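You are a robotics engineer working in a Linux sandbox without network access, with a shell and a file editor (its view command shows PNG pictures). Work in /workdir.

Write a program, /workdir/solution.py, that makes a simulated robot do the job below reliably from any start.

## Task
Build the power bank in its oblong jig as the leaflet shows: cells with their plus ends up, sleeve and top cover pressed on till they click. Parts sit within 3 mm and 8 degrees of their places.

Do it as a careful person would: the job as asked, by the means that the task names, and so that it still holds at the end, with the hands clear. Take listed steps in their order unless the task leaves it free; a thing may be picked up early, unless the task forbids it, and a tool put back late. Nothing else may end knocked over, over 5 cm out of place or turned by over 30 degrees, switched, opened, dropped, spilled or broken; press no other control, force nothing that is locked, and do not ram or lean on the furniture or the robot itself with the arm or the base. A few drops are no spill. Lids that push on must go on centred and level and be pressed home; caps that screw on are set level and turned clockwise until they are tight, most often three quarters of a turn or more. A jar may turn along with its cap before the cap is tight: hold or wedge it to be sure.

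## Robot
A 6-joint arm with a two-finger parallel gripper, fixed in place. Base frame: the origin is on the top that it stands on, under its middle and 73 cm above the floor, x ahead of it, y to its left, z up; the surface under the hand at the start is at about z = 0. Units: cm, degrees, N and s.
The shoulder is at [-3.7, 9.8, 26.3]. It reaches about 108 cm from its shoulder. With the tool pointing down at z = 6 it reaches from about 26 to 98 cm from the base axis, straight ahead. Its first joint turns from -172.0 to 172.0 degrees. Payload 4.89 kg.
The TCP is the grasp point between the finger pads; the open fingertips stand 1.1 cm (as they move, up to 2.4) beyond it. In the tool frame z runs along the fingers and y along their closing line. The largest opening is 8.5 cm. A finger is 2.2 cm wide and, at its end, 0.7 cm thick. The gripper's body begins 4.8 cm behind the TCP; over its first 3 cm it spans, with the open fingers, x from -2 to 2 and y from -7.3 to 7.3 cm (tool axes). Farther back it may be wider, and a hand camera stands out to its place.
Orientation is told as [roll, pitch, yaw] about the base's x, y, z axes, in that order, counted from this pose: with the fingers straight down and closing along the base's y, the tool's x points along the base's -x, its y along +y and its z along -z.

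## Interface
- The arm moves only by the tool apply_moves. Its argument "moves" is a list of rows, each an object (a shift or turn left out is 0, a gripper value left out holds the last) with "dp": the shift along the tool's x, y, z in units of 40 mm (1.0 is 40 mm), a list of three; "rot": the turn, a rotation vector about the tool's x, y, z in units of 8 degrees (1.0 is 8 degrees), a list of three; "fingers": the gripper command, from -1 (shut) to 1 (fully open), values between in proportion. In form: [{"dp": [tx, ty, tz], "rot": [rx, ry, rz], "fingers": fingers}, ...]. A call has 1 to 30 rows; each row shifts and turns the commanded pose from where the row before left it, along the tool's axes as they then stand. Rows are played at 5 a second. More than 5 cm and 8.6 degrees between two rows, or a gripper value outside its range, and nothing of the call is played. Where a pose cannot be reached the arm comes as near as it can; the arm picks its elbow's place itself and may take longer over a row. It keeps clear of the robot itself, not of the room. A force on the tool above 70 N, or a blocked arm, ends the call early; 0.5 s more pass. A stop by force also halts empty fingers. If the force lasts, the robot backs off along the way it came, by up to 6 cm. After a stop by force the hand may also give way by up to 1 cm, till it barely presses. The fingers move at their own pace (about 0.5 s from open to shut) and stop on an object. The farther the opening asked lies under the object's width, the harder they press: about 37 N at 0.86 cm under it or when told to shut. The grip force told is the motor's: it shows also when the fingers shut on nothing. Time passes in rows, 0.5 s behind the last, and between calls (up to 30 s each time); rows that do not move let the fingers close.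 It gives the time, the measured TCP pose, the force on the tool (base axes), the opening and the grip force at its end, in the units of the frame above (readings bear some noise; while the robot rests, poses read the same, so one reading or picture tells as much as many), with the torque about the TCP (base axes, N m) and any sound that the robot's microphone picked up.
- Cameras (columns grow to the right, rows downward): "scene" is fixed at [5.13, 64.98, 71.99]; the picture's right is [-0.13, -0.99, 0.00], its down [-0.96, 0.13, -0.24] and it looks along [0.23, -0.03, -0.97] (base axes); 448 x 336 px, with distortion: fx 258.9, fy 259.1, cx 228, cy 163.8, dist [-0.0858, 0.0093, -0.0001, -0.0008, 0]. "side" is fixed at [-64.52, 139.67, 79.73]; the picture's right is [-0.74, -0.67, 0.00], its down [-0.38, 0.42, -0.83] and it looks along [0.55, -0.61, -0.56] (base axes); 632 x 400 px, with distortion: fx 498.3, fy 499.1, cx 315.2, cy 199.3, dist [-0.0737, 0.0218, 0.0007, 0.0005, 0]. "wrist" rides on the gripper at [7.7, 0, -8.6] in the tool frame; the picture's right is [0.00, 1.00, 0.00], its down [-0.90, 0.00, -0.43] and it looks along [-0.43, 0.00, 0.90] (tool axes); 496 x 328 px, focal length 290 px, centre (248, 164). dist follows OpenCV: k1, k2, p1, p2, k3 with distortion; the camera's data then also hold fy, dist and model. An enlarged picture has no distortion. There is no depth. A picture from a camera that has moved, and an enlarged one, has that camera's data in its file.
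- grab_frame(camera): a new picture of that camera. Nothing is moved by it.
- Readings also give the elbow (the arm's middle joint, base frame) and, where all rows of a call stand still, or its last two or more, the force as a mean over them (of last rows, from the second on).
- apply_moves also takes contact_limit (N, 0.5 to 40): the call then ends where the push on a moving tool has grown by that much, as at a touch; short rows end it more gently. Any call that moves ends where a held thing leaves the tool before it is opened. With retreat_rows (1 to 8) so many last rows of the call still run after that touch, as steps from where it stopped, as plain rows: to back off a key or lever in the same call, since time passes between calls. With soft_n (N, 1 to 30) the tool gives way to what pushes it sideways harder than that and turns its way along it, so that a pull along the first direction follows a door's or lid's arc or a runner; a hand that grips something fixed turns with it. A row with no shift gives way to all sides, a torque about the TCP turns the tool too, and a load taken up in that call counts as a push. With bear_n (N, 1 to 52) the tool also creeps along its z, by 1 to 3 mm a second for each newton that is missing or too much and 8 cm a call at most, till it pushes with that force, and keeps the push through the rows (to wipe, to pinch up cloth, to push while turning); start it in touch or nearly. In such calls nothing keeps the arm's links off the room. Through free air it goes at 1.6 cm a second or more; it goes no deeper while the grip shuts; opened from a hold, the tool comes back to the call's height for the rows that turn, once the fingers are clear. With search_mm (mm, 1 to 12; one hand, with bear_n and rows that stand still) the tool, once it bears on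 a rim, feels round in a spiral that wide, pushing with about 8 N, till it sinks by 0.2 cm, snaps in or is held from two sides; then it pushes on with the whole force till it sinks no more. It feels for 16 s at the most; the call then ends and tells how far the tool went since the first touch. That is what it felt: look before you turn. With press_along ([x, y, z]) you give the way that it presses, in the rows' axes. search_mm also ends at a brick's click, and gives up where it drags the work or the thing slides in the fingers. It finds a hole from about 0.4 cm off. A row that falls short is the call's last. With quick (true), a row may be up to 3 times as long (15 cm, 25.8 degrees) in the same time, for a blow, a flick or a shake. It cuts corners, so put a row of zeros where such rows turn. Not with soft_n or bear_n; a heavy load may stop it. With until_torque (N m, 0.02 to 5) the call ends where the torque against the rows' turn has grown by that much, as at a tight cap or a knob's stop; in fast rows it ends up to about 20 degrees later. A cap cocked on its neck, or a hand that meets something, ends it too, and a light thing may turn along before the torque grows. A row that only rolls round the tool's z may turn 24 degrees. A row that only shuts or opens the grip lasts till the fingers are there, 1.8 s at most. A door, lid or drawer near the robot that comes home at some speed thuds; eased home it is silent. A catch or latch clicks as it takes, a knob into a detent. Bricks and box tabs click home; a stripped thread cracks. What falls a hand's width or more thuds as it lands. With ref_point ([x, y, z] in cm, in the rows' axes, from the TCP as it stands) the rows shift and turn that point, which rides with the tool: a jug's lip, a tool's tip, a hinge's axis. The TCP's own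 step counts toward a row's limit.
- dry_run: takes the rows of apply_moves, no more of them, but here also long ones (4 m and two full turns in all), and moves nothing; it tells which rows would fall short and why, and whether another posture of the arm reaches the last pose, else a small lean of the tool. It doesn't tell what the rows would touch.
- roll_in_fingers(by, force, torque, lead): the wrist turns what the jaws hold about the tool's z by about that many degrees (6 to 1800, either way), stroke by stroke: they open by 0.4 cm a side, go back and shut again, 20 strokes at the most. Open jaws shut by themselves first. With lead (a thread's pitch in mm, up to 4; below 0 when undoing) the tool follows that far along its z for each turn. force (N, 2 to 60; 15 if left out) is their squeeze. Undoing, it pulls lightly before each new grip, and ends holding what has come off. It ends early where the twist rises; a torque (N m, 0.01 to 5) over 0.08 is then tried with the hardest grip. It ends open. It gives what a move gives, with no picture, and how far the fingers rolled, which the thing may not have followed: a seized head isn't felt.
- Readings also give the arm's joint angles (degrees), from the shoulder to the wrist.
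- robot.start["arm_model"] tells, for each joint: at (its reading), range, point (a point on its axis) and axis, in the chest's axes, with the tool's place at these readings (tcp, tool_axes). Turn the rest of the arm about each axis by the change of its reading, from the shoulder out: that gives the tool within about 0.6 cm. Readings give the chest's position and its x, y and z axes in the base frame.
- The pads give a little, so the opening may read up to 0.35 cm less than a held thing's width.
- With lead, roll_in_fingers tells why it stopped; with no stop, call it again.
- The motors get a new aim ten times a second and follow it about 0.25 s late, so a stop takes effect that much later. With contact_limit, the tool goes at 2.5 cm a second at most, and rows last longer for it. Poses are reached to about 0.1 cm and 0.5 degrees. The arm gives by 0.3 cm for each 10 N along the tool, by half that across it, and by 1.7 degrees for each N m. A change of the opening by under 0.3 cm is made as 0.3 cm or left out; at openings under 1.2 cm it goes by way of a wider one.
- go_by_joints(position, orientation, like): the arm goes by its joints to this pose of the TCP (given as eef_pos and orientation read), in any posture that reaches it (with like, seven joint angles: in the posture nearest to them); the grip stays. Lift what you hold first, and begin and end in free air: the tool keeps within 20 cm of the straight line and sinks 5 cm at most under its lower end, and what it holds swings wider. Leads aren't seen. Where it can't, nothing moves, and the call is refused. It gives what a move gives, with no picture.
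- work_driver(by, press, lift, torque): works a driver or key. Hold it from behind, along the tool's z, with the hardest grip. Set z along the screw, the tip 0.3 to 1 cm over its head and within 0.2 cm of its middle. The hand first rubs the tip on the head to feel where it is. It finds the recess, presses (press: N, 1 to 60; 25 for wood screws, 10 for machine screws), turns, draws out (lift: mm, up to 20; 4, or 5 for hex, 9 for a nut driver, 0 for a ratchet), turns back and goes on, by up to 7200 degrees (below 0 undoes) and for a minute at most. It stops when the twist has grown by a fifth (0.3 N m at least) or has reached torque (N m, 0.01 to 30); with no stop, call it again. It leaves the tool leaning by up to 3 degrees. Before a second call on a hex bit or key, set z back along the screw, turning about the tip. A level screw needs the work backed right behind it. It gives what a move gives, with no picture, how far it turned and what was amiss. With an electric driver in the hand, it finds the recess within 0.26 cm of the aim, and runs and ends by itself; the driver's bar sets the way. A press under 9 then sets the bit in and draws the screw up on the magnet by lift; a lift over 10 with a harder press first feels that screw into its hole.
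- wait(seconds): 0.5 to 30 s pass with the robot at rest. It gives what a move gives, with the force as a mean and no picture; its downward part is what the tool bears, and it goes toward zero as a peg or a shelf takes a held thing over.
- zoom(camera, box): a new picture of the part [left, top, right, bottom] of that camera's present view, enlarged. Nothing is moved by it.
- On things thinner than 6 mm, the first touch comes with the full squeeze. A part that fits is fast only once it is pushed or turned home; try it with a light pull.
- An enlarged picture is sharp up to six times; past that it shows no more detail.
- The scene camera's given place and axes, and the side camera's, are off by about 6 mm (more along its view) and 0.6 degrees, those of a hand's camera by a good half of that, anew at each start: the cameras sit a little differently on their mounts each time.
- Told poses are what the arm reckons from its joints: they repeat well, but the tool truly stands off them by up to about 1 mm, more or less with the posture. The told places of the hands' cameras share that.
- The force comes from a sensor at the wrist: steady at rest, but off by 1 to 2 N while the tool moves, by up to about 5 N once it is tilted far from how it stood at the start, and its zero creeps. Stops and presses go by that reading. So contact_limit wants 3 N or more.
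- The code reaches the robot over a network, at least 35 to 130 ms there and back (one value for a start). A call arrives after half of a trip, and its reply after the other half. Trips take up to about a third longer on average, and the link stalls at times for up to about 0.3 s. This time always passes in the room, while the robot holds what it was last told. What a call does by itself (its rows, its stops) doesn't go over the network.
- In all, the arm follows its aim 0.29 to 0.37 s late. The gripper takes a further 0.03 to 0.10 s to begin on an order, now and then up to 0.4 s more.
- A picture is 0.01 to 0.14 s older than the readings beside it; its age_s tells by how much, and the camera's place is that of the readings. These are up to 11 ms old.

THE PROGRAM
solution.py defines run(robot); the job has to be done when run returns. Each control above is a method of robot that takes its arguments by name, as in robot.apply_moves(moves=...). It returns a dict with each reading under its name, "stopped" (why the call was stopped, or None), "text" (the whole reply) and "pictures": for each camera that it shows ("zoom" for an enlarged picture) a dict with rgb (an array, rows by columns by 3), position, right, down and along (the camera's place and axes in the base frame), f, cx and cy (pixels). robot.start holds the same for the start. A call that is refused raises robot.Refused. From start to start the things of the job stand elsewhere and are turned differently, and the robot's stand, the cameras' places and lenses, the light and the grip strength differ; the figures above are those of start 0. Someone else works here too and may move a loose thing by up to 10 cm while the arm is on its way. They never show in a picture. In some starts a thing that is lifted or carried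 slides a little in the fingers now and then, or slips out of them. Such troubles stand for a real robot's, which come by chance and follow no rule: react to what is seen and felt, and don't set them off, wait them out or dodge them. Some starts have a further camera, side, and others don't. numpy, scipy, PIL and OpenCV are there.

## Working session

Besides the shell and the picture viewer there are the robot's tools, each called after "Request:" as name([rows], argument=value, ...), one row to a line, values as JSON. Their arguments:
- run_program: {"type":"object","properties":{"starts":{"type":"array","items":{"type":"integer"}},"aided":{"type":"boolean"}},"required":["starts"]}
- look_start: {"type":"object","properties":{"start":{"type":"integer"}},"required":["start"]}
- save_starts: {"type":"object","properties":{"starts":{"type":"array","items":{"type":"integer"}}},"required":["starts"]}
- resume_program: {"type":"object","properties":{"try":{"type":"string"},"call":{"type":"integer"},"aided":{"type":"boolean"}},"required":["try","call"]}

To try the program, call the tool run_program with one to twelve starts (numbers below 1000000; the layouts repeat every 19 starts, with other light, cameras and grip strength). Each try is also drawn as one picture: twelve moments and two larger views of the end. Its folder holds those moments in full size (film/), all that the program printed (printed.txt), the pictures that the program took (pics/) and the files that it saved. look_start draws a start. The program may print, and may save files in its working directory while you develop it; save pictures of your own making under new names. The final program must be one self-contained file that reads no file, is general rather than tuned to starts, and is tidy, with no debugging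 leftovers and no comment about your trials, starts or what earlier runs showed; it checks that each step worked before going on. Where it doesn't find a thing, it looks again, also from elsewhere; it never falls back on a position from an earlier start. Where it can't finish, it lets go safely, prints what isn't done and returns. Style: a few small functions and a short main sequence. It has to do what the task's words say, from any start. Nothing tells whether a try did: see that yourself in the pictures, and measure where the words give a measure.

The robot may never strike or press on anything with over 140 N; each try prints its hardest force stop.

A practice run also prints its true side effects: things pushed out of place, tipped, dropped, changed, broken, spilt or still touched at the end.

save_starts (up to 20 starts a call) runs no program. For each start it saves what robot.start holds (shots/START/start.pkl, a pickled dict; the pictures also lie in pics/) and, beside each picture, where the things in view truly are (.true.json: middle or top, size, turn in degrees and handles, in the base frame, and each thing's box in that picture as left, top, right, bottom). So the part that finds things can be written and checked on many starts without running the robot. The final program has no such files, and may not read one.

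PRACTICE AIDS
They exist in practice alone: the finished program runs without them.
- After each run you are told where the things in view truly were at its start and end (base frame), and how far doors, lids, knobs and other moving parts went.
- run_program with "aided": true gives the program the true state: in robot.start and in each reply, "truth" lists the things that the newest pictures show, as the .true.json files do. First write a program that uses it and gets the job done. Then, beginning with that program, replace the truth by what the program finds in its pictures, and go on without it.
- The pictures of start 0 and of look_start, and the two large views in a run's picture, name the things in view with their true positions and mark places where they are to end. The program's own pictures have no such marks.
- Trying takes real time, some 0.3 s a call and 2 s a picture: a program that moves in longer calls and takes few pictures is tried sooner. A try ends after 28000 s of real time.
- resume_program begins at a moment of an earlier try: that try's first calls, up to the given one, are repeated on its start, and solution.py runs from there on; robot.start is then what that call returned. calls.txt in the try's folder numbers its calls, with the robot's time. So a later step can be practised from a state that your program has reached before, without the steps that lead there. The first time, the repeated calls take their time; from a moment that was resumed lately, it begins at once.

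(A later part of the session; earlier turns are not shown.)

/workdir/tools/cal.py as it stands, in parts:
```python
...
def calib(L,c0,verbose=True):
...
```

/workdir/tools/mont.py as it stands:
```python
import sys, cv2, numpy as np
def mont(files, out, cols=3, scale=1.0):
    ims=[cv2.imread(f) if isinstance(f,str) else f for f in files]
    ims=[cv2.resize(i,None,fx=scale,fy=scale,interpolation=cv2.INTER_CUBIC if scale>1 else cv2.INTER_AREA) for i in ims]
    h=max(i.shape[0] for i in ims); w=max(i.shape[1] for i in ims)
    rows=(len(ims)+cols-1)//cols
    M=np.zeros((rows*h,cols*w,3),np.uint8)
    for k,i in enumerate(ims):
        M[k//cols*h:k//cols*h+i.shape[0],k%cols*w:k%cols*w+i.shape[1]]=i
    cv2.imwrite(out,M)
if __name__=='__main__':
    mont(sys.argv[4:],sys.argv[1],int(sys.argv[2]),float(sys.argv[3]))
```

Request:
save_starts(starts=[38,39,40,41,42,43,44,45,46,47,48,49,50,51,52,53,54,55,56])

```text
shots/38: start.pkl, pics/000_scene.true.json, pics/000_wrist.true.json, pics/000_side.true.json
shots/39: start.pkl, pics/000_scene.true.json, pics/000_wrist.true.json, pics/000_side.true.json
shots/40: start.pkl, pics/000_scene.true.json, pics/000_wrist.true.json, pics/000_side.true.json
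shots/41: start.pkl, pics/000_scene.true.json, pics/000_wrist.true.json, pics/000_side.true.json
shots/42: start.pkl, pics/000_scene.true.json, pics/000_wrist.true.json, pics/000_side.true.json
shots/43: start.pkl, pics/000_scene.true.json, pics/000_wrist.true.json, pics/000_side.true.json
shots/44: start.pkl, pics/000_scene.true.json, pics/000_wrist.true.json, pics/000_side.true.json
shots/45: start.pkl, pics/000_scene.true.json, pics/000_wrist.true.json, pics/000_side.true.json
shots/46: start.pkl, pics/000_scene.true.json, pics/000_wrist.true.json, pics/000_side.true.json
shots/47: start.pkl, pics/000_scene.true.json, pics/000_wrist.true.json, pics/000_side.true.json
shots/48: start.pkl, pics/000_scene.true.json, pics/000_wrist.true.json, pics/000_side.true.json
shots/49: start.pkl, pics/000_scene.true.json, pics/000_wrist.true.json, pics/000_side.true.json
shots/50: start.pkl, pics/000_scene.true.json, pics/000_wrist.true.json, pics/000_side.true.json
shots/51: start.pkl, pics/000_scene.true.json, pics/000_wrist.true.json, pics/000_side.true.json
shots/52: start.pkl, pics/000_scene.true.json, pics/000_wrist.true.json, pics/000_side.true.json
shots/53: start.pkl, pics/000_scene.true.json, pics/000_wrist.true.json, pics/000_side.true.json
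shots/54: start.pkl, pics/000_scene.true.json, pics/000_wrist.true.json, pics/000_side.true.json
shots/55: start.pkl, pics/000_scene.true.json, pics/000_wrist.true.json, pics/000_side.true.json
shots/56: start.pkl, pics/000_scene.true.json, pics/000_wrist.true.json, pics/000_side.true.json
```

```bash
cd /workdir
cat > tmp/t.py <<'EOF'
import sys; sys.path[:0]=['tools','dev']
import pickle, json
from vis import *
from mont import mont
ims=[]
for i in range(19,38):
    s=pickle.load(open(f'shots/{i}/start.pkl','rb')); p=s['pictures']['scene']
    print(i,list(s['pictures']),s['eef_pos'],np.round(p['position']),p.get('model'),p.get('dist'))
    ys,xs=np.meshgrid(np.arange(110,-110,-.6),np.arange(120,-30,-.6))
    X=np.stack([xs,ys,0*xs],-1); A=np.array([p['right'],p['down'],p['along']]).T; q=(X-p['position'])@A
    K=np.array([[p['f'],0,p['cx']],[0,p.get('fy',p['f']),p['cy']],[0,0,1]])
    uv=cv2.projectPoints(q.reshape(-1,3),np.zeros(3),np.zeros(3),K,np.array(p.get('dist',[0]*5),float))[0].reshape(*xs.shape,2).astype(np.float32)
    im=cv2.remap(p['rgb'],uv[...,0],uv[...,1],cv2.INTER_LINEAR)[:,:,::-1].copy(); im[(q[...,2]<5)|(np.hypot(q[...,0],q[...,1])>1.8*q[...,2])]=0
    ims.append(im)
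mont(ims,'tmp/a.png',5,1)
EOF
python3 tmp/t.py
```

```text
19 ['scene', 'wrist', 'side'] [40.09, 33.01, 27.03] [ 5. 65. 72.] radial [-0.0858  0.0093 -0.0001 -0.0008  0.    ]
20 ['scene', 'wrist', 'side'] [-14.69, 43.38, 29.7] [40. 50. 56.] radial [-0.0858  0.0093 -0.0001 -0.0008  0.    ]
21 ['scene', 'wrist', 'side'] [37.66, 35.6, 24.35] [  5. -65.  56.] radial [-0.0858  0.0093 -0.0001 -0.0008  0.    ]
22 ['scene', 'wrist', 'side'] [56.54, -11.67, 33.16] [ 22. -65.  56.] radial [-0.0858  0.0093 -0.0001 -0.0008  0.    ]
23 ['scene', 'wrist', 'side'] [56.04, -5.17, 27.98] [ 40. -65.  72.] radial [-0.0858  0.0093 -0.0001 -0.0008  0.    ]
24 ['scene', 'wrist', 'side'] [37.01, -27.71, 33.14] [40. 50. 56.] radial [-0.0858  0.0093 -0.0001 -0.0008  0.    ]
25 ['scene', 'wrist', 'side'] [41.65, 28.68, 33.48] [22. 50. 72.] radial [-0.0858  0.0093 -0.0001 -0.0008  0.    ]
26 ['scene', 'wrist', 'side'] [19.48, 40.82, 24.87] [40. 65. 56.] radial [-0.0858  0.0093 -0.0001 -0.0008  0.    ]
27 ['scene', 'wrist', 'side'] [52.08, 4.06, 28.18] [ 5. 50. 72.] radial [-0.0858  0.0093 -0.0001 -0.0008  0.    ]
28 ['scene', 'wrist', 'side'] [8.91, 46.92, 26.34] [40. 50. 72.] radial [-0.0858  0.0093 -0.0001 -0.0008  0.    ]
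29 ['scene', 'wrist', 'side'] [43.04, -35.25, 27.59] [ 5. 50. 72.] radial [-0.0858  0.0093 -0.0001 -0.0008  0.    ]
30 ['scene', 'wrist', 'side'] [61.61, 17.38, 30.49] [ 40. -50.  56.] radial [-0.0858  0.0093 -0.0001 -0.0008  0.    ]
31 ['scene', 'wrist', 'side'] [44.24, 21.72, 32.28] [  5. -65.  56.] radial [-0.0858  0.0093 -0.0001 -0.0008  0.    ]
32 ['scene', 'wrist', 'side'] [46.7, -25.79, 31.77] [ 5. 50. 72.] radial [-0.0858  0.0093 -0.0001 -0.0008  0.    ]
33 ['scene', 'wrist', 'side'] [13.11, -55.71, 33.56] [ 40. -65.  72.] radial [-0.0858  0.0093 -0.0001 -0.0008  0.    ]
34 ['scene', 'wrist', 'side'] [13.35, -58.18, 29.61] [ 40. -50.  72.] radial [-0.0858  0.0093 -0.0001 -0.0008  0.    ]
35 ['scene', 'wrist', 'side'] [53.24, 11.66, 30.33] [  5. -49.  72.] radial [-0.0858  0.0093 -0.0001 -0.0008  0.    ]
36 ['scene', 'wrist', 'side'] [62.0, -17.19, 26.22] [  5. -50.  56.] radial [-0.0858  0.0093 -0.0001 -0.0008  0.    ]
37 ['scene', 'wrist', 'side'] [45.09, 35.53, 28.46] [ 40. -50.  72.] radial [-0.0858  0.0093 -0.0001 -0.0008  0.    ]
```

View /workdir/tmp/a.png

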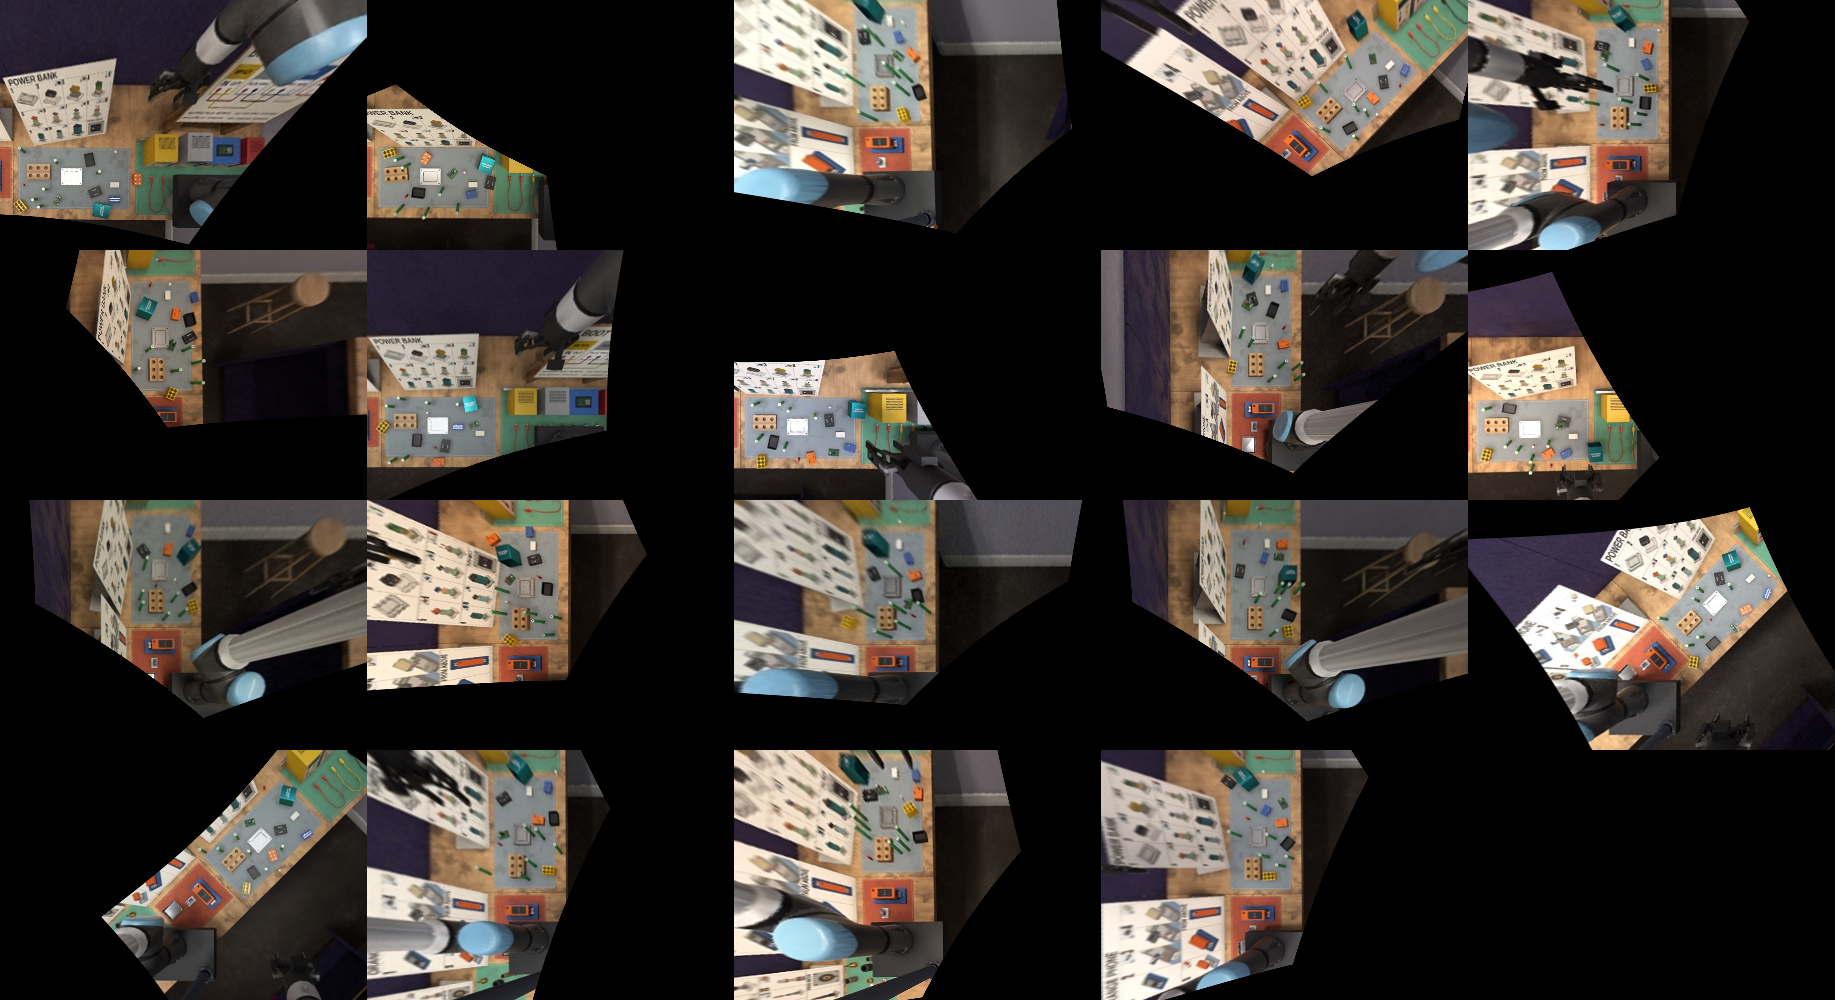

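```bash
cd /workdir; cat > tmp/t.py <<'EOF'
import sys; sys.path[:0]=['tools','dev']
import pickle, json, glob
from vis import *
from mont import mont
def work_areas(pic):
    xs, ys = np.meshgrid(np.arange(-110, 110, 0.5), np.arange(-110, 110, 0.5), indexing='ij')
    q = (np.dstack([xs, ys, 0 * xs]) - pic['position']) @ np.array([pic['right'], pic['down'], pic['along']]).T
    K = np.array([[pic['f'], 0, pic['cx']], [0, pic.get('fy', pic['f']), pic['cy']], [0, 0, 1]])
    uv = cv2.projectPoints(q.reshape(-1, 3), np.zeros(3), np.zeros(3), K, np.array(pic.get('dist', [0] * 5), float))[0]
    top = cv2.remap(pic['rgb'], uv.reshape(*xs.shape, 2).astype(np.float32), None, cv2.INTER_LINEAR)
    top[np.hypot(q[..., 0], q[..., 1]) > 1.8 * q[..., 2]] = 0
    r, g, b = cv2.split(np.log(top.astype(np.float32) + 15))
    light = top.mean(2) / np.percentile(pic['rgb'].mean(2), 97)
    grey = (abs(r - b) < 0.3) & (abs(2 * g - r - b) < 0.15) & (light > 0.3) & (light < 0.85)
    green = cv2.morphologyEx(np.maximum(g - np.maximum(r, b), 0), cv2.MORPH_TOPHAT, np.ones((13, 13))) > 0.15
    score = cv2.GaussianBlur(np.float32(grey), (0, 0), 20) ** 2 * cv2.GaussianBlur(np.float32(green), (0, 0), 30) ** 0.5
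    out=[]
    for _ in range(3):
        k = np.unravel_index(score.argmax(), score.shape); out.append((xs[k],ys[k],score[k]))
        score[np.hypot(xs - xs[k], ys - ys[k]) < 30] = 0
    return out,grey,green
ims=[]
for i in range(57):
    s=pickle.load(open(f'shots/{i}/start.pkl','rb'))
    l=i%19; c=(17,68) if l in(0,1,6,7,9) else ((66,-42) if l==3 else (60,-36) if l==14 else (65,-43) if l==15 else (68,15))
    o,grey,green=work_areas(s['pictures']['scene'])
    print(i,np.round(np.array(o[0][:2])-c),round(o[1][2]/o[0][2],2),end=' | ' if i%4<3 else '\n')
EOF
python3 tmp/t.py
```

```text
0 [ -0. -25.] 0.31 | 1 [ -7. -12.] 0.73 | 2 [12.  2.] 0.53 | 3 [ 2. -7.] 0.52
4 [8. 3.] 0.39 | 5 [28. -3.] 0.85 | 6 [-6. 14.] 0.63 | 7 [ -2. -17.] 0.6
8 [4. 2.] 0.35 | 9 [ -0. -20.] 0.57 | 10 [ 6. -0.] 0.53 | 11 [-2.  3.] 0.57
12 [1. 2.] 0.71 | 13 [-9. -4.] 0.58 | 14 [ 10. -18.] 0.67 | 15 [ 10. -12.] 0.56
16 [-0.  0.] 0.5 | 17 [10.  2.] 0.75 | 18 [4. 1.] 0.25 | 19 [ -2. -26.] 0.55
20 [ -2. -16.] 0.5 | 21 [16.  8.] 0.46 | 22 [ 16. -15.] 0.77 | 23 [17.  0.] 0.54
24 [ 0. -0.] 0.53 | 25 [ -4. -25.] 0.67 | 26 [ -4. -11.] 0.71 | 27 [3. 1.] 0.53
28 [ -3. -20.] 0.43 | 29 [8. 0.] 0.6 | 30 [-3.  0.] 0.47 | 31 [-2.  2.] 0.38
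32 [2. 0.] 0.29 | 33 [ 12. -18.] 0.44 | 34 [ 14. -19.] 0.58 | 35 [3. 2.] 0.59
36 [12.  4.] 0.46 | 37 [2. 3.] 0.42 | 38 [ -2. -24.] 0.47 | 39 [ -2. -16.] 0.53
40 [22. -1.] 0.64 | 41 [ 17. -14.] 0.61 | 42 [ 9. -0.] 0.47 | 43 [-2.  0.] 0.61
44 [ -6. -25.] 0.43 | 45 [ -1. -12.] 0.91 | 46 [ 4. -1.] 0.56 | 47 [ -3. -20.] 0.7
48 [9. 0.] 0.66 | 49 [-2.  4.] 0.28 | 50 [-2.  4.] 0.83 | 51 [2. 1.] 0.47
52 [ 11. -18.] 0.64 | 53 [ 4. -2.] 0.38 | 54 [0. 1.] 0.49 | 55 [13.  2.] 0.52
56 [16.  3.] 0.54 | 
```

```bash
cd /workdir; mkdir -p src; cat > src/a_geometry.py <<'EOF'
"""Builds the power bank in its jig. Units: cm, degrees, N; poses are 4 x 4 matrices."""
import itertools
from collections import namedtuple

import cv2
import numpy as np
from numpy.linalg import inv, norm
from scipy.optimize import least_squares
from scipy.spatial.transform import Rotation


class Trouble(Exception):
    """A step has not worked."""


# ------------------------------------------------------------------ geometry

def pose(at=(0, 0, 0), yaw=0, pitch=0, roll=0):
    T = np.eye(4)
    T[:3, :3] = Rotation.from_euler('xyz', [roll, pitch, yaw], degrees=True).as_matrix()
    T[:3, 3] = at
    return T


def twist(d):
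    """The pose for a shift d[:3] and a rotation vector d[3:]."""
    T = pose(d[:3])
    T[:3, :3] = Rotation.from_rotvec(d[3:], degrees=True).as_matrix()
    return T


def between(A, B):
    """The shift and rotation vector, in A's axes, that lead from A to B."""
    D = inv(A) @ B
    return np.r_[D[:3, 3], Rotation.from_matrix(D[:3, :3]).as_rotvec(degrees=True)]


def apply(T, X):
    return X @ T[:3, :3].T + T[:3, 3]


def raised(T, by):
    return pose((0, 0, by)) @ T


def heading(v):
    return np.degrees(np.arctan2(v[1], v[0]))


def angle(u, v):
    return np.degrees(np.arccos(np.clip(np.dot(u, v) / norm(u) / norm(v), -1, 1)))


Solid = namedtuple('Solid', 'x y half_x half_y radius low high')


def box(length, width, low, high, radius=0.03, x=0, y=0):
    """An upright prism with rounded corners; with low == high, a mark on a face."""
    return Solid(x, y, length / 2, width / 2, radius, low, high)


def rod(diameter, low, high, x=0, y=0):
    return box(diameter, diameter, low, high, diameter / 2, x, y)


def distance(solids, X):
    """Signed distance of points from the nearest of some solids."""
    nearest = np.inf
    for s in solids:
        u = abs(X[..., 0] - s.x) - s.half_x + s.radius
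        v = abs(X[..., 1] - s.y) - s.half_y + s.radius
        side = np.hypot(u.clip(0), v.clip(0)) + np.maximum(u, v).clip(None, 0) - s.radius
        end = np.maximum(s.low - X[..., 2], X[..., 2] - s.high)
        nearest = np.minimum(nearest, np.hypot(side.clip(0), end.clip(0)) + np.maximum(side, end).clip(None, 0))
    return nearest


def outline(s):
    """Points round a solid, with their outward normals."""
    turn = np.radians(np.arange(1, 360, 2))
    normals = np.c_[np.cos(turn), np.sin(turn)]
    return np.sign(normals) * [s.half_x - s.radius, s.half_y - s.radius] + s.radius * normals + [s.x, s.y], normals


def rim(s, z, step):
    """Evenly spaced points round a solid at a height, with their tangents."""
    P = outline(s)[0]
    P = np.r_[P, P[:1]]
    way = np.r_[0, np.cumsum(norm(np.diff(P, axis=0), axis=1))]
    at = np.linspace(0, way[-1], max(12, int(way[-1] / step)), endpoint=False) + 0.03
    a, b = (np.c_[np.interp(t, way, P[:, 0]), np.interp(t, way, P[:, 1]), np.full(len(t), z)] for t in (at, at + 0.01))
    return a, (b - a) / 0.01


def skin(solids, step=0.5):
    """Points all over some solids."""
    points = []
    for s in (s for s in solids if s.high > s.low):
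        points += [rim(s, z, step)[0] for z in np.linspace(s.low, s.high, 2 + int((s.high - s.low) / step / 2))]
        inner = np.mgrid[-s.half_x + step:s.half_x - step:2 * step, -s.half_y + step:s.half_y - step:2 * step]
        points += [np.c_[inner.reshape(2, -1).T + [s.x, s.y], np.full(inner[0].size, z)] for z in (s.low, s.high)]
    return np.concatenate(points)


EOF
cat > src/d_arm.py <<'EOF'
# ------------------------------------------------------------------ the arm

SHOULDER = np.array([6, 0, 26.3])
UPPER_ARM, FOREARM, WRIST_SIDE, WRIST_OUT, HAND = 42.5, 39.2, 13.4, 10.0, 24.2
JOINT_RANGE = np.array([[-168, 168], [-90, 110], [7, 158], [-62, 268], [25, 155], [-173, 173]])
UP = np.array([0, 0, 1.0])
DOWN = pose(pitch=180)
CAMERA = pose((7.7, 0, -8.6), pitch=-25.6) @ pose(yaw=90)
OPEN = 8.5


def joints(T):
    """The joint angles for a tool pose, elbow up, or None where it is out of reach."""
    wrist = T[:3, 3] - HAND * T[:3, 2] - SHOULDER
    if np.hypot(*wrist[:2]) < 2 * WRIST_SIDE:
        return None
    base = np.arctan2(wrist[1], wrist[0]) - np.arcsin(WRIST_SIDE / np.hypot(*wrist[:2]))
    ahead, left = np.array([[np.cos(base), np.sin(base), 0], [-np.sin(base), np.cos(base), 0]])
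    out = np.cross(T[:3, 2], left)
    out /= norm(out) + 1e-12
    r, h = (wrist - WRIST_OUT * out) @ ahead, wrist[2] - WRIST_OUT * out[2]
    bend = np.arccos(np.clip((r * r + h * h - UPPER_ARM ** 2 - FOREARM ** 2) / (2 * UPPER_ARM * FOREARM), -1, 1))
    lift = np.arctan2(r, h) - np.arctan2(FOREARM * np.sin(bend), UPPER_ARM + FOREARM * np.cos(bend))
    q = np.degrees([base, lift, bend, lift + bend + np.arctan2(out[2], out @ ahead),
                    np.arccos(T[:3, 2] @ left), np.arctan2(T[:3, 1] @ out, -T[:3, 0] @ out)])
    return q if np.all((q > JOINT_RANGE[:, 0]) & (q < JOINT_RANGE[:, 1])) else None


def links(q):
    """The tool pose at some joint angles, and the arm's centre line from elbow to gripper."""
    elbow = pose(SHOULDER, q[0], q[1]) @ pose((0, 0, UPPER_ARM), pitch=q[2])
    wrist = elbow @ pose((0, 0, FOREARM), pitch=-q[3])
    T = wrist @ pose((WRIST_OUT, WRIST_SIDE, 0), roll=90 - q[4]) @ DOWN @ pose((0, 0, HAND), q[5])
    return T, np.array([elbow[:3, 3], wrist[:3, 3], apply(wrist, np.array([0, WRIST_SIDE, 0])),
                        apply(T, -HAND * UP), apply(T, -12 * UP)])


def tip(opening):
    """How far the fingertips stand beyond the TCP."""
    return np.sqrt(5.75 ** 2 - (opening / 2 - 0.57) ** 2) - 3.3


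def fingers(opening):
    end = tip(opening)
    return [box(2.2, thick, end - back, end - front, y=side * (opening + thick) / 2)
            for side in (-1, 1) for thick, back, front in ((0.75, 1.9, 0), (1.4, 4.5, 1.9))]


def hand(opening):
    """Solids in the tool frame that enclose the gripper and its camera."""
    end = tip(opening)
    knuckles = [box(3.2, 3.2, -6, end - 4.2, y=side * (opening / 2 + 1.6)) for side in (-1, 1)]
    return fingers(opening) + knuckles + [box(4, 14.6, -9.5, -4.8), box(8, 8, -14, -7, 3), box(8, 5, -13.5, -7, x=7)]


class Arm:
    """Moves the tool; `aim` is the commanded pose and `T` the measured one."""

    def __init__(self, robot):
        self.robot = robot
        self.read(robot.start)
        self.aim = self.T

    def read(self, reply):
        roll, pitch, yaw = reply['orientation']
        self.T = pose(reply['eef_pos'], yaw, pitch, roll) @ DOWN
        self.q = np.delete(reply['joint angles'], 2)
        self.opening, self.force, self.text = reply['grip_width'], np.array(reply['ft_force']), reply['text']
        return reply['stopped']

    def play(self, poses, **options):
        """Goes through poses, one to a row. Tells whether it has got to the last."""
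        for first in range(0, len(poses), 30):
            batch = poses[first:first + 30]
            steps = [between(A, B) for A, B in zip([self.aim] + batch, batch)]
            rows = [{'dp': (d[:3] / 4).tolist(), 'rot': (d[3:] / 8).tolist()} for d in steps]
            stopped = self.read(self.robot.apply_moves(moves=rows, **options))
            self.aim = self.T if stopped else batch[-1]
            if stopped:
                log('   stop:', stopped)
                return False
        return True

    def line(self, goal, step=2.0, **options):
        d = between(self.aim, goal)
        count = int(max(norm(d[:3]) / step, norm(d[3:]) / 6)) + 1
        return self.play([self.aim @ twist(d * k / count) for k in range(1, count + 1)], **options)

    def settle(self, goal):
        """Reaches a pose closely, ending with a step too big for the arm's dead band."""
        for _ in range(2):
            d = between(self.aim, goal)
            count = int(max(norm(d[:3]) / 1.5, norm(d[3:]) / 5)) + 1
            way = [raised(self.aim @ twist(d * k / count), 0.3) @ pose(yaw=1.5) for k in range(1, count + 1)]
            self.play(way + [goal, goal])
            self.aim, miss = self.T, between(goal, self.T)
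            if norm(miss[:3]) < 0.05 and norm(miss[3:]) < 0.25:
                return

    def grip(self, opening):
        self.read(self.robot.apply_moves(moves=[{'fingers': float(np.clip(2 * opening / OPEN - 1, -1, 1))}]))

    def rest(self):
        self.read(self.robot.wait(seconds=0.5))


def sweep(stops):
    """Joint angles along a way through some postures, near enough together for one row each."""
    way = []
    for a, b in zip(stops, stops[1:]):
        probes = [links(q)[0] for q in np.linspace(a, b, 9)]
        steps = np.array([between(A, B) for A, B in zip(probes, probes[1:])])
        count = int(8 * max(norm(steps[:, :3], axis=1).max() / 3, norm(steps[:, 3:], axis=1).max() / 7,
                            abs(b - a).max() / 64)) + 1
        way += list(np.linspace(a, b, count + 1)[1:])
    return way


def above(T, height):
    """A posture with the tool at least so high over T, drawn in as far as the reach asks."""
    inward = np.r_[SHOULDER[:2] - T[:2, 3], 0]
    for share in np.r_[0:0.4:0.02, -0.02:-0.4:-0.02]:
        q = joints(pose(share * inward) @ raised(T, max(0, height - T[2, 3])))
        if q is not None:
            return q
    return None


EOF
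cat > tmp/t.py <<'EOF'
exec(open('src/a_geometry.py').read()+open('src/d_arm.py').read())
import pickle
for q in ([44.85,0.84,111.05,111.97,90.02,44.81],[10,40,60,70,110,-130],[-30,60,40,140,70,160]):
    T,L=links(np.array(q)); print(np.round(T[:3,3],2),np.round(joints(T),2))
s=pickle.load(open('shots/0/start.pkl','rb'))
class R: start=s
a=Arm(R); print(np.round(a.T@CAMERA,3)); print({k:v for k,v in s['pictures']['wrist'].items() if k!='rgb'})
EOF
python3 tmp/t.py
```

```text
[29.9  42.66 29.99] [ 44.85   0.84 111.05 111.97  90.02  44.81]
[67.36 16.02 27.36] [  10.   40.   60.   70.  110. -130.]
[101.44 -30.07  29.75] [-30.  60.  40. 140.  70. 160.]
[[-0.     0.901  0.434 22.195]
 [ 1.     0.     0.    42.64 ]
 [-0.     0.434 -0.901 38.577]
 [ 0.     0.     0.     1.   ]]
{'position': array([22.14, 42.78, 38.6 ]), 'right': array([1.e-03, 1.e+00, 8.e-04]), 'down': array([ 0.902 , -0.0013,  0.4317]), 'along': array([ 4.317e-01,  2.000e-04, -9.020e-01]), 'f': 289.7, 'cx': 248.0, 'cy': 164.0, 'age_s': 0.05}
```

```bash
cd /workdir; cat > tmp/t.py <<'EOF'
exec(open('src/a_geometry.py').read()+open('src/d_arm.py').read())
import pickle
for i in range(6):
    s=pickle.load(open(f'shots/{i}/start.pkl','rb'))
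    class R: start=s
    a=Arm(R); p=s['pictures']['wrist']; C=pose(p['position']); C[:3,:3]=np.array([p['right'],p['down'],p['along']]).T
    print(np.round(between(a.T@CAMERA,C),2))
for e in pickle.load(open('runs/006_start12/log.pkl','rb'))[:8]:
    T=pose(e['p']); T[:3,:3]=e['R']; p=e['pic']; C=pose(p['position']); C[:3,:3]=np.array([p['right'],p['down'],p['along']]).T
    print(np.round(between(T@CAMERA,C),2))
EOF
python3 tmp/t.py
```

```text
[ 0.14 -0.04 -0.04  0.12  0.01  0.07]
[-0.08  0.11  0.04  0.15  0.12 -0.1 ]
[-0.05 -0.07 -0.06  0.11 -0.04  0.07]
[ 0.09  0.12 -0.01  0.14  0.08 -0.05]
[ 0.08  0.09  0.03  0.13 -0.08  0.03]
[0.07 0.12 0.02 0.17 0.06 0.01]
[ 0.09 -0.05 -0.04  0.1   0.07  0.01]
[ 0.08 -0.01 -0.06  0.04  0.05 -0.02]
[ 0.13  0.04 -0.02  0.05 -0.04 -0.04]
[ 0.12  0.03 -0.01  0.03  0.01  0.  ]
[ 0.04  0.12  0.02  0.1  -0.04 -0.03]
[ 0.09  0.11  0.03  0.15 -0.04 -0.01]
[-0.02  0.12  0.02  0.14 -0.04 -0.02]
[-0.02  0.13  0.05  0.15 -0.03 -0.02]
```

```bash
cd /workdir; cat > tmp/t.py <<'EOF'
exec(open('src/a_geometry.py').read()+open('src/d_arm.py').read())
import pickle
np.set_printoptions(suppress=True,linewidth=150)
for f in ('runs/006_start12/log.pkl','runs/004_start0/log.pkl'):
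  for e in pickle.load(open(f,'rb'))[::2]:
    T=pose(e['p']); T[:3,:3]=e['R']; p=e['pic']; C=pose(p['position']); C[:3,:3]=np.array([p['right'],p['down'],p['along']]).T
    F=links(np.delete(e['j'],2))[0]
    print(np.round(e['p']), round(heading(T[:3,1])-90), np.round(C[:3,3]-(T@CAMERA)[:3,3],2), np.round(T[:3,:3]@between(T,C@inv(CAMERA))[3:],2), 'fk',np.round(F[:3,3]-T[:3,3],2))
EOF
python3 tmp/t.py
```

```text
[68. 17. 14.] -135 [ 0.11 -0.02  0.02] [ 0.02 -0.12  0.01] fk [0.05 0.02 0.01]
[68. 17. 14.] -90 [ 0.13 -0.04  0.03] [0.05 0.05 0.03] fk [ 0.02 -0.01  0.05]
[68. 17. 14.] -45 [ 0.11 -0.05  0.01] [0.04 0.1  0.01] fk [ 0.02 -0.01  0.  ]
[68. 17. 14.] 0 [ 0.12 -0.02  0.01] [-0.04  0.14  0.01] fk [-0.01  0.05 -0.03]
[68. 17. 14.] 45 [ 0.12  0.01 -0.01] [-0.15  0.11 -0.06] fk [ 0.04 -0.01  0.06]
[68. 17. 14.] 90 [0.12 0.01 0.03] [-0.2   0.06 -0.02] fk [ 0.05 -0.06  0.03]
[68. 17. 14.] -225 [ 0.09 -0.02  0.03] [-0.14 -0.1  -0.05] fk [ 0.03 -0.06  0.05]
[65. -0. 14.] 11 [ 0.14 -0.    0.04] [-0.09  0.14 -0.01] fk [-0.06  0.03 -0.  ]
[63. -4. 14.] -79 [ 0.09 -0.05  0.04] [ 0.02  0.01 -0.02] fk [-0.01  0.01 -0.02]
[79. 27. 14.] 25 [ 0.13  0.02 -0.01] [-0.18  0.14 -0.03] fk [ 0.02 -0.    0.  ]
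[77. 23. 14.] -65 [ 0.14 -0.02  0.04] [-0.02  0.08  0.01] fk [-0.02  0.03 -0.01]
[61.  4. 14.] -16 [ 0.17 -0.03  0.03] [ 0.    0.15 -0.04] fk [0.02 0.03 0.02]
[59.  8. 14.] 74 [0.14 0.03 0.02] [-0.19  0.02 -0.  ] fk [-0.02  0.02 -0.03]
[71. -0. 17.] 18 [0.13 0.   0.04] [-0.07  0.1  -0.05] fk [0.01 0.01 0.07]
[80. 18. 17.] -72 [ 0.1  -0.02  0.02] [ 0.04  0.01 -0.  ] fk [0.03 0.02 0.1 ]
[70. 14. 17.] -72 [0.13 0.   0.03] [ 0.08  0.07 -0.03] fk [-0.02  0.01 -0.08]
[61. -4. 17.] 18 [ 0.13 -0.03  0.04] [-0.1   0.11 -0.02] fk [-0.   -0.06 -0.02]
[90.  7. 18.] 87 [0.07 0.01 0.04] [-0.13  0.03 -0.04] fk [-0.02 -0.02  0.06]
[49. 37. 14.] -26 [ 0.13 -0.02  0.03] [-0.01  0.11  0.  ] fk [ 0.01 -0.01  0.05]
[48. 42. 14.] 64 [ 0.13  0.02 -0.  ] [-0.18  0.04 -0.05] fk [-0.01  0.01 -0.02]
[51. -1. 14.] -85 [ 0.14 -0.04  0.02] [ 0.04  0.01 -0.01] fk [ 0.04 -0.07  0.02]
[54.  2. 14.] 5 [ 0.13 -0.02  0.  ] [-0.03  0.16 -0.05] fk [-0.02 -0.03  0.03]
[40. -1. 19.] -25 [ 0.12 -0.02  0.02] [-0.03  0.11  0.03] fk [-0.01  0.   -0.02]
[ 47. -20.  19.] 65 [0.11 0.   0.01] [-0.19  0.04 -0.07] fk [-0.03 -0.05  0.01]
[24. 58. 16.] -270 [-0.04  0.12  0.01] [-0.1  -0.03 -0.08] fk [-0.01 -0.06 -0.04]
[ 6. 55. 16.] -270 [-0.06  0.16  0.03] [-0.17  0.04 -0.11] fk [ 0.03 -0.    0.05]
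[ 1. 77. 16.] -270 [-0.06  0.15 -0.01] [-0.09  0.02 -0.06] fk [-0.03  0.03 -0.04]
[ 2. 44. 16.] 90 [-0.08  0.12  0.03] [-0.15  0.   -0.13] fk [-0.02 -0.04 -0.03]
[13. 31. 17.] 90 [-0.06  0.15  0.01] [-0.14 -0.02 -0.12] fk [0.03 0.01 0.05]
[-5. 52. 18.] -270 [-0.04  0.13  0.01] [-0.09  0.05 -0.12] fk [ 0.04  0.   -0.  ]
[29. 44. 16.] 90 [-0.07  0.13  0.03] [-0.15 -0.   -0.04] fk [ 0.04 -0.01  0.02]
[ 8. 86. 17.] -190 [-0.04  0.09  0.03] [ 0.01 -0.05 -0.15] fk [-0.03  0.01  0.08]
```

```bash
cd /workdir; cat > tmp/t.py <<'EOF'
import sys; sys.path[:0]=['tools']
from cal import *
exec(open('src/a_geometry.py').read()+open('src/d_arm.py').read())
np.set_printoptions(suppress=True,linewidth=150)
for mode in ('cam','tool','toolpos'):
    L=pickle.load(open('runs/006_start12/log.pkl','rb'))
    for e in L:
        T=pose(e['p']); T[:3,:3]=e['R']; C=T@CAMERA; p=e['pic']
        if mode!='cam': p['position']=C[:3,3]
        if mode=='tool': p['right'],p['down'],p['along']=C[:3,:3].T
    print(mode); d,X,s=calib(L,[68.1,14.5])
EOF
python3 tmp/t.py
```

```text
cam
48 [-0.304  0.15  -0.306 -0.024  0.246 -0.322] rms 0.01592307323804006 sd [0.018 0.029 0.126 0.1   0.035 0.191 0.026 0.03  0.06 ]
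[[63.093 10.57   1.158]
 [63.052 18.347  1.163]
 [73.269 10.617  1.162]
 [73.225 18.405  1.169]]
tool
48 [-0.3    0.12  -0.43  -0.047  0.242 -0.003] rms 0.014187228603852858 sd [0.015 0.024 0.098 0.081 0.029 0.161 0.022 0.024 0.05 ]
[[62.939 10.635  1.203]
 [62.938 18.426  1.214]
 [73.137 10.62   1.22 ]
 [73.138 18.426  1.226]]
toolpos
48 [-0.285  0.156 -0.414 -0.062  0.205  0.01 ] rms 0.014445251927654277 sd [0.016 0.027 0.104 0.091 0.03  0.168 0.024 0.024 0.053]
[[62.923 10.598  1.159]
 [62.928 18.396  1.17 ]
 [73.129 10.576  1.171]
 [73.134 18.392  1.175]]
```

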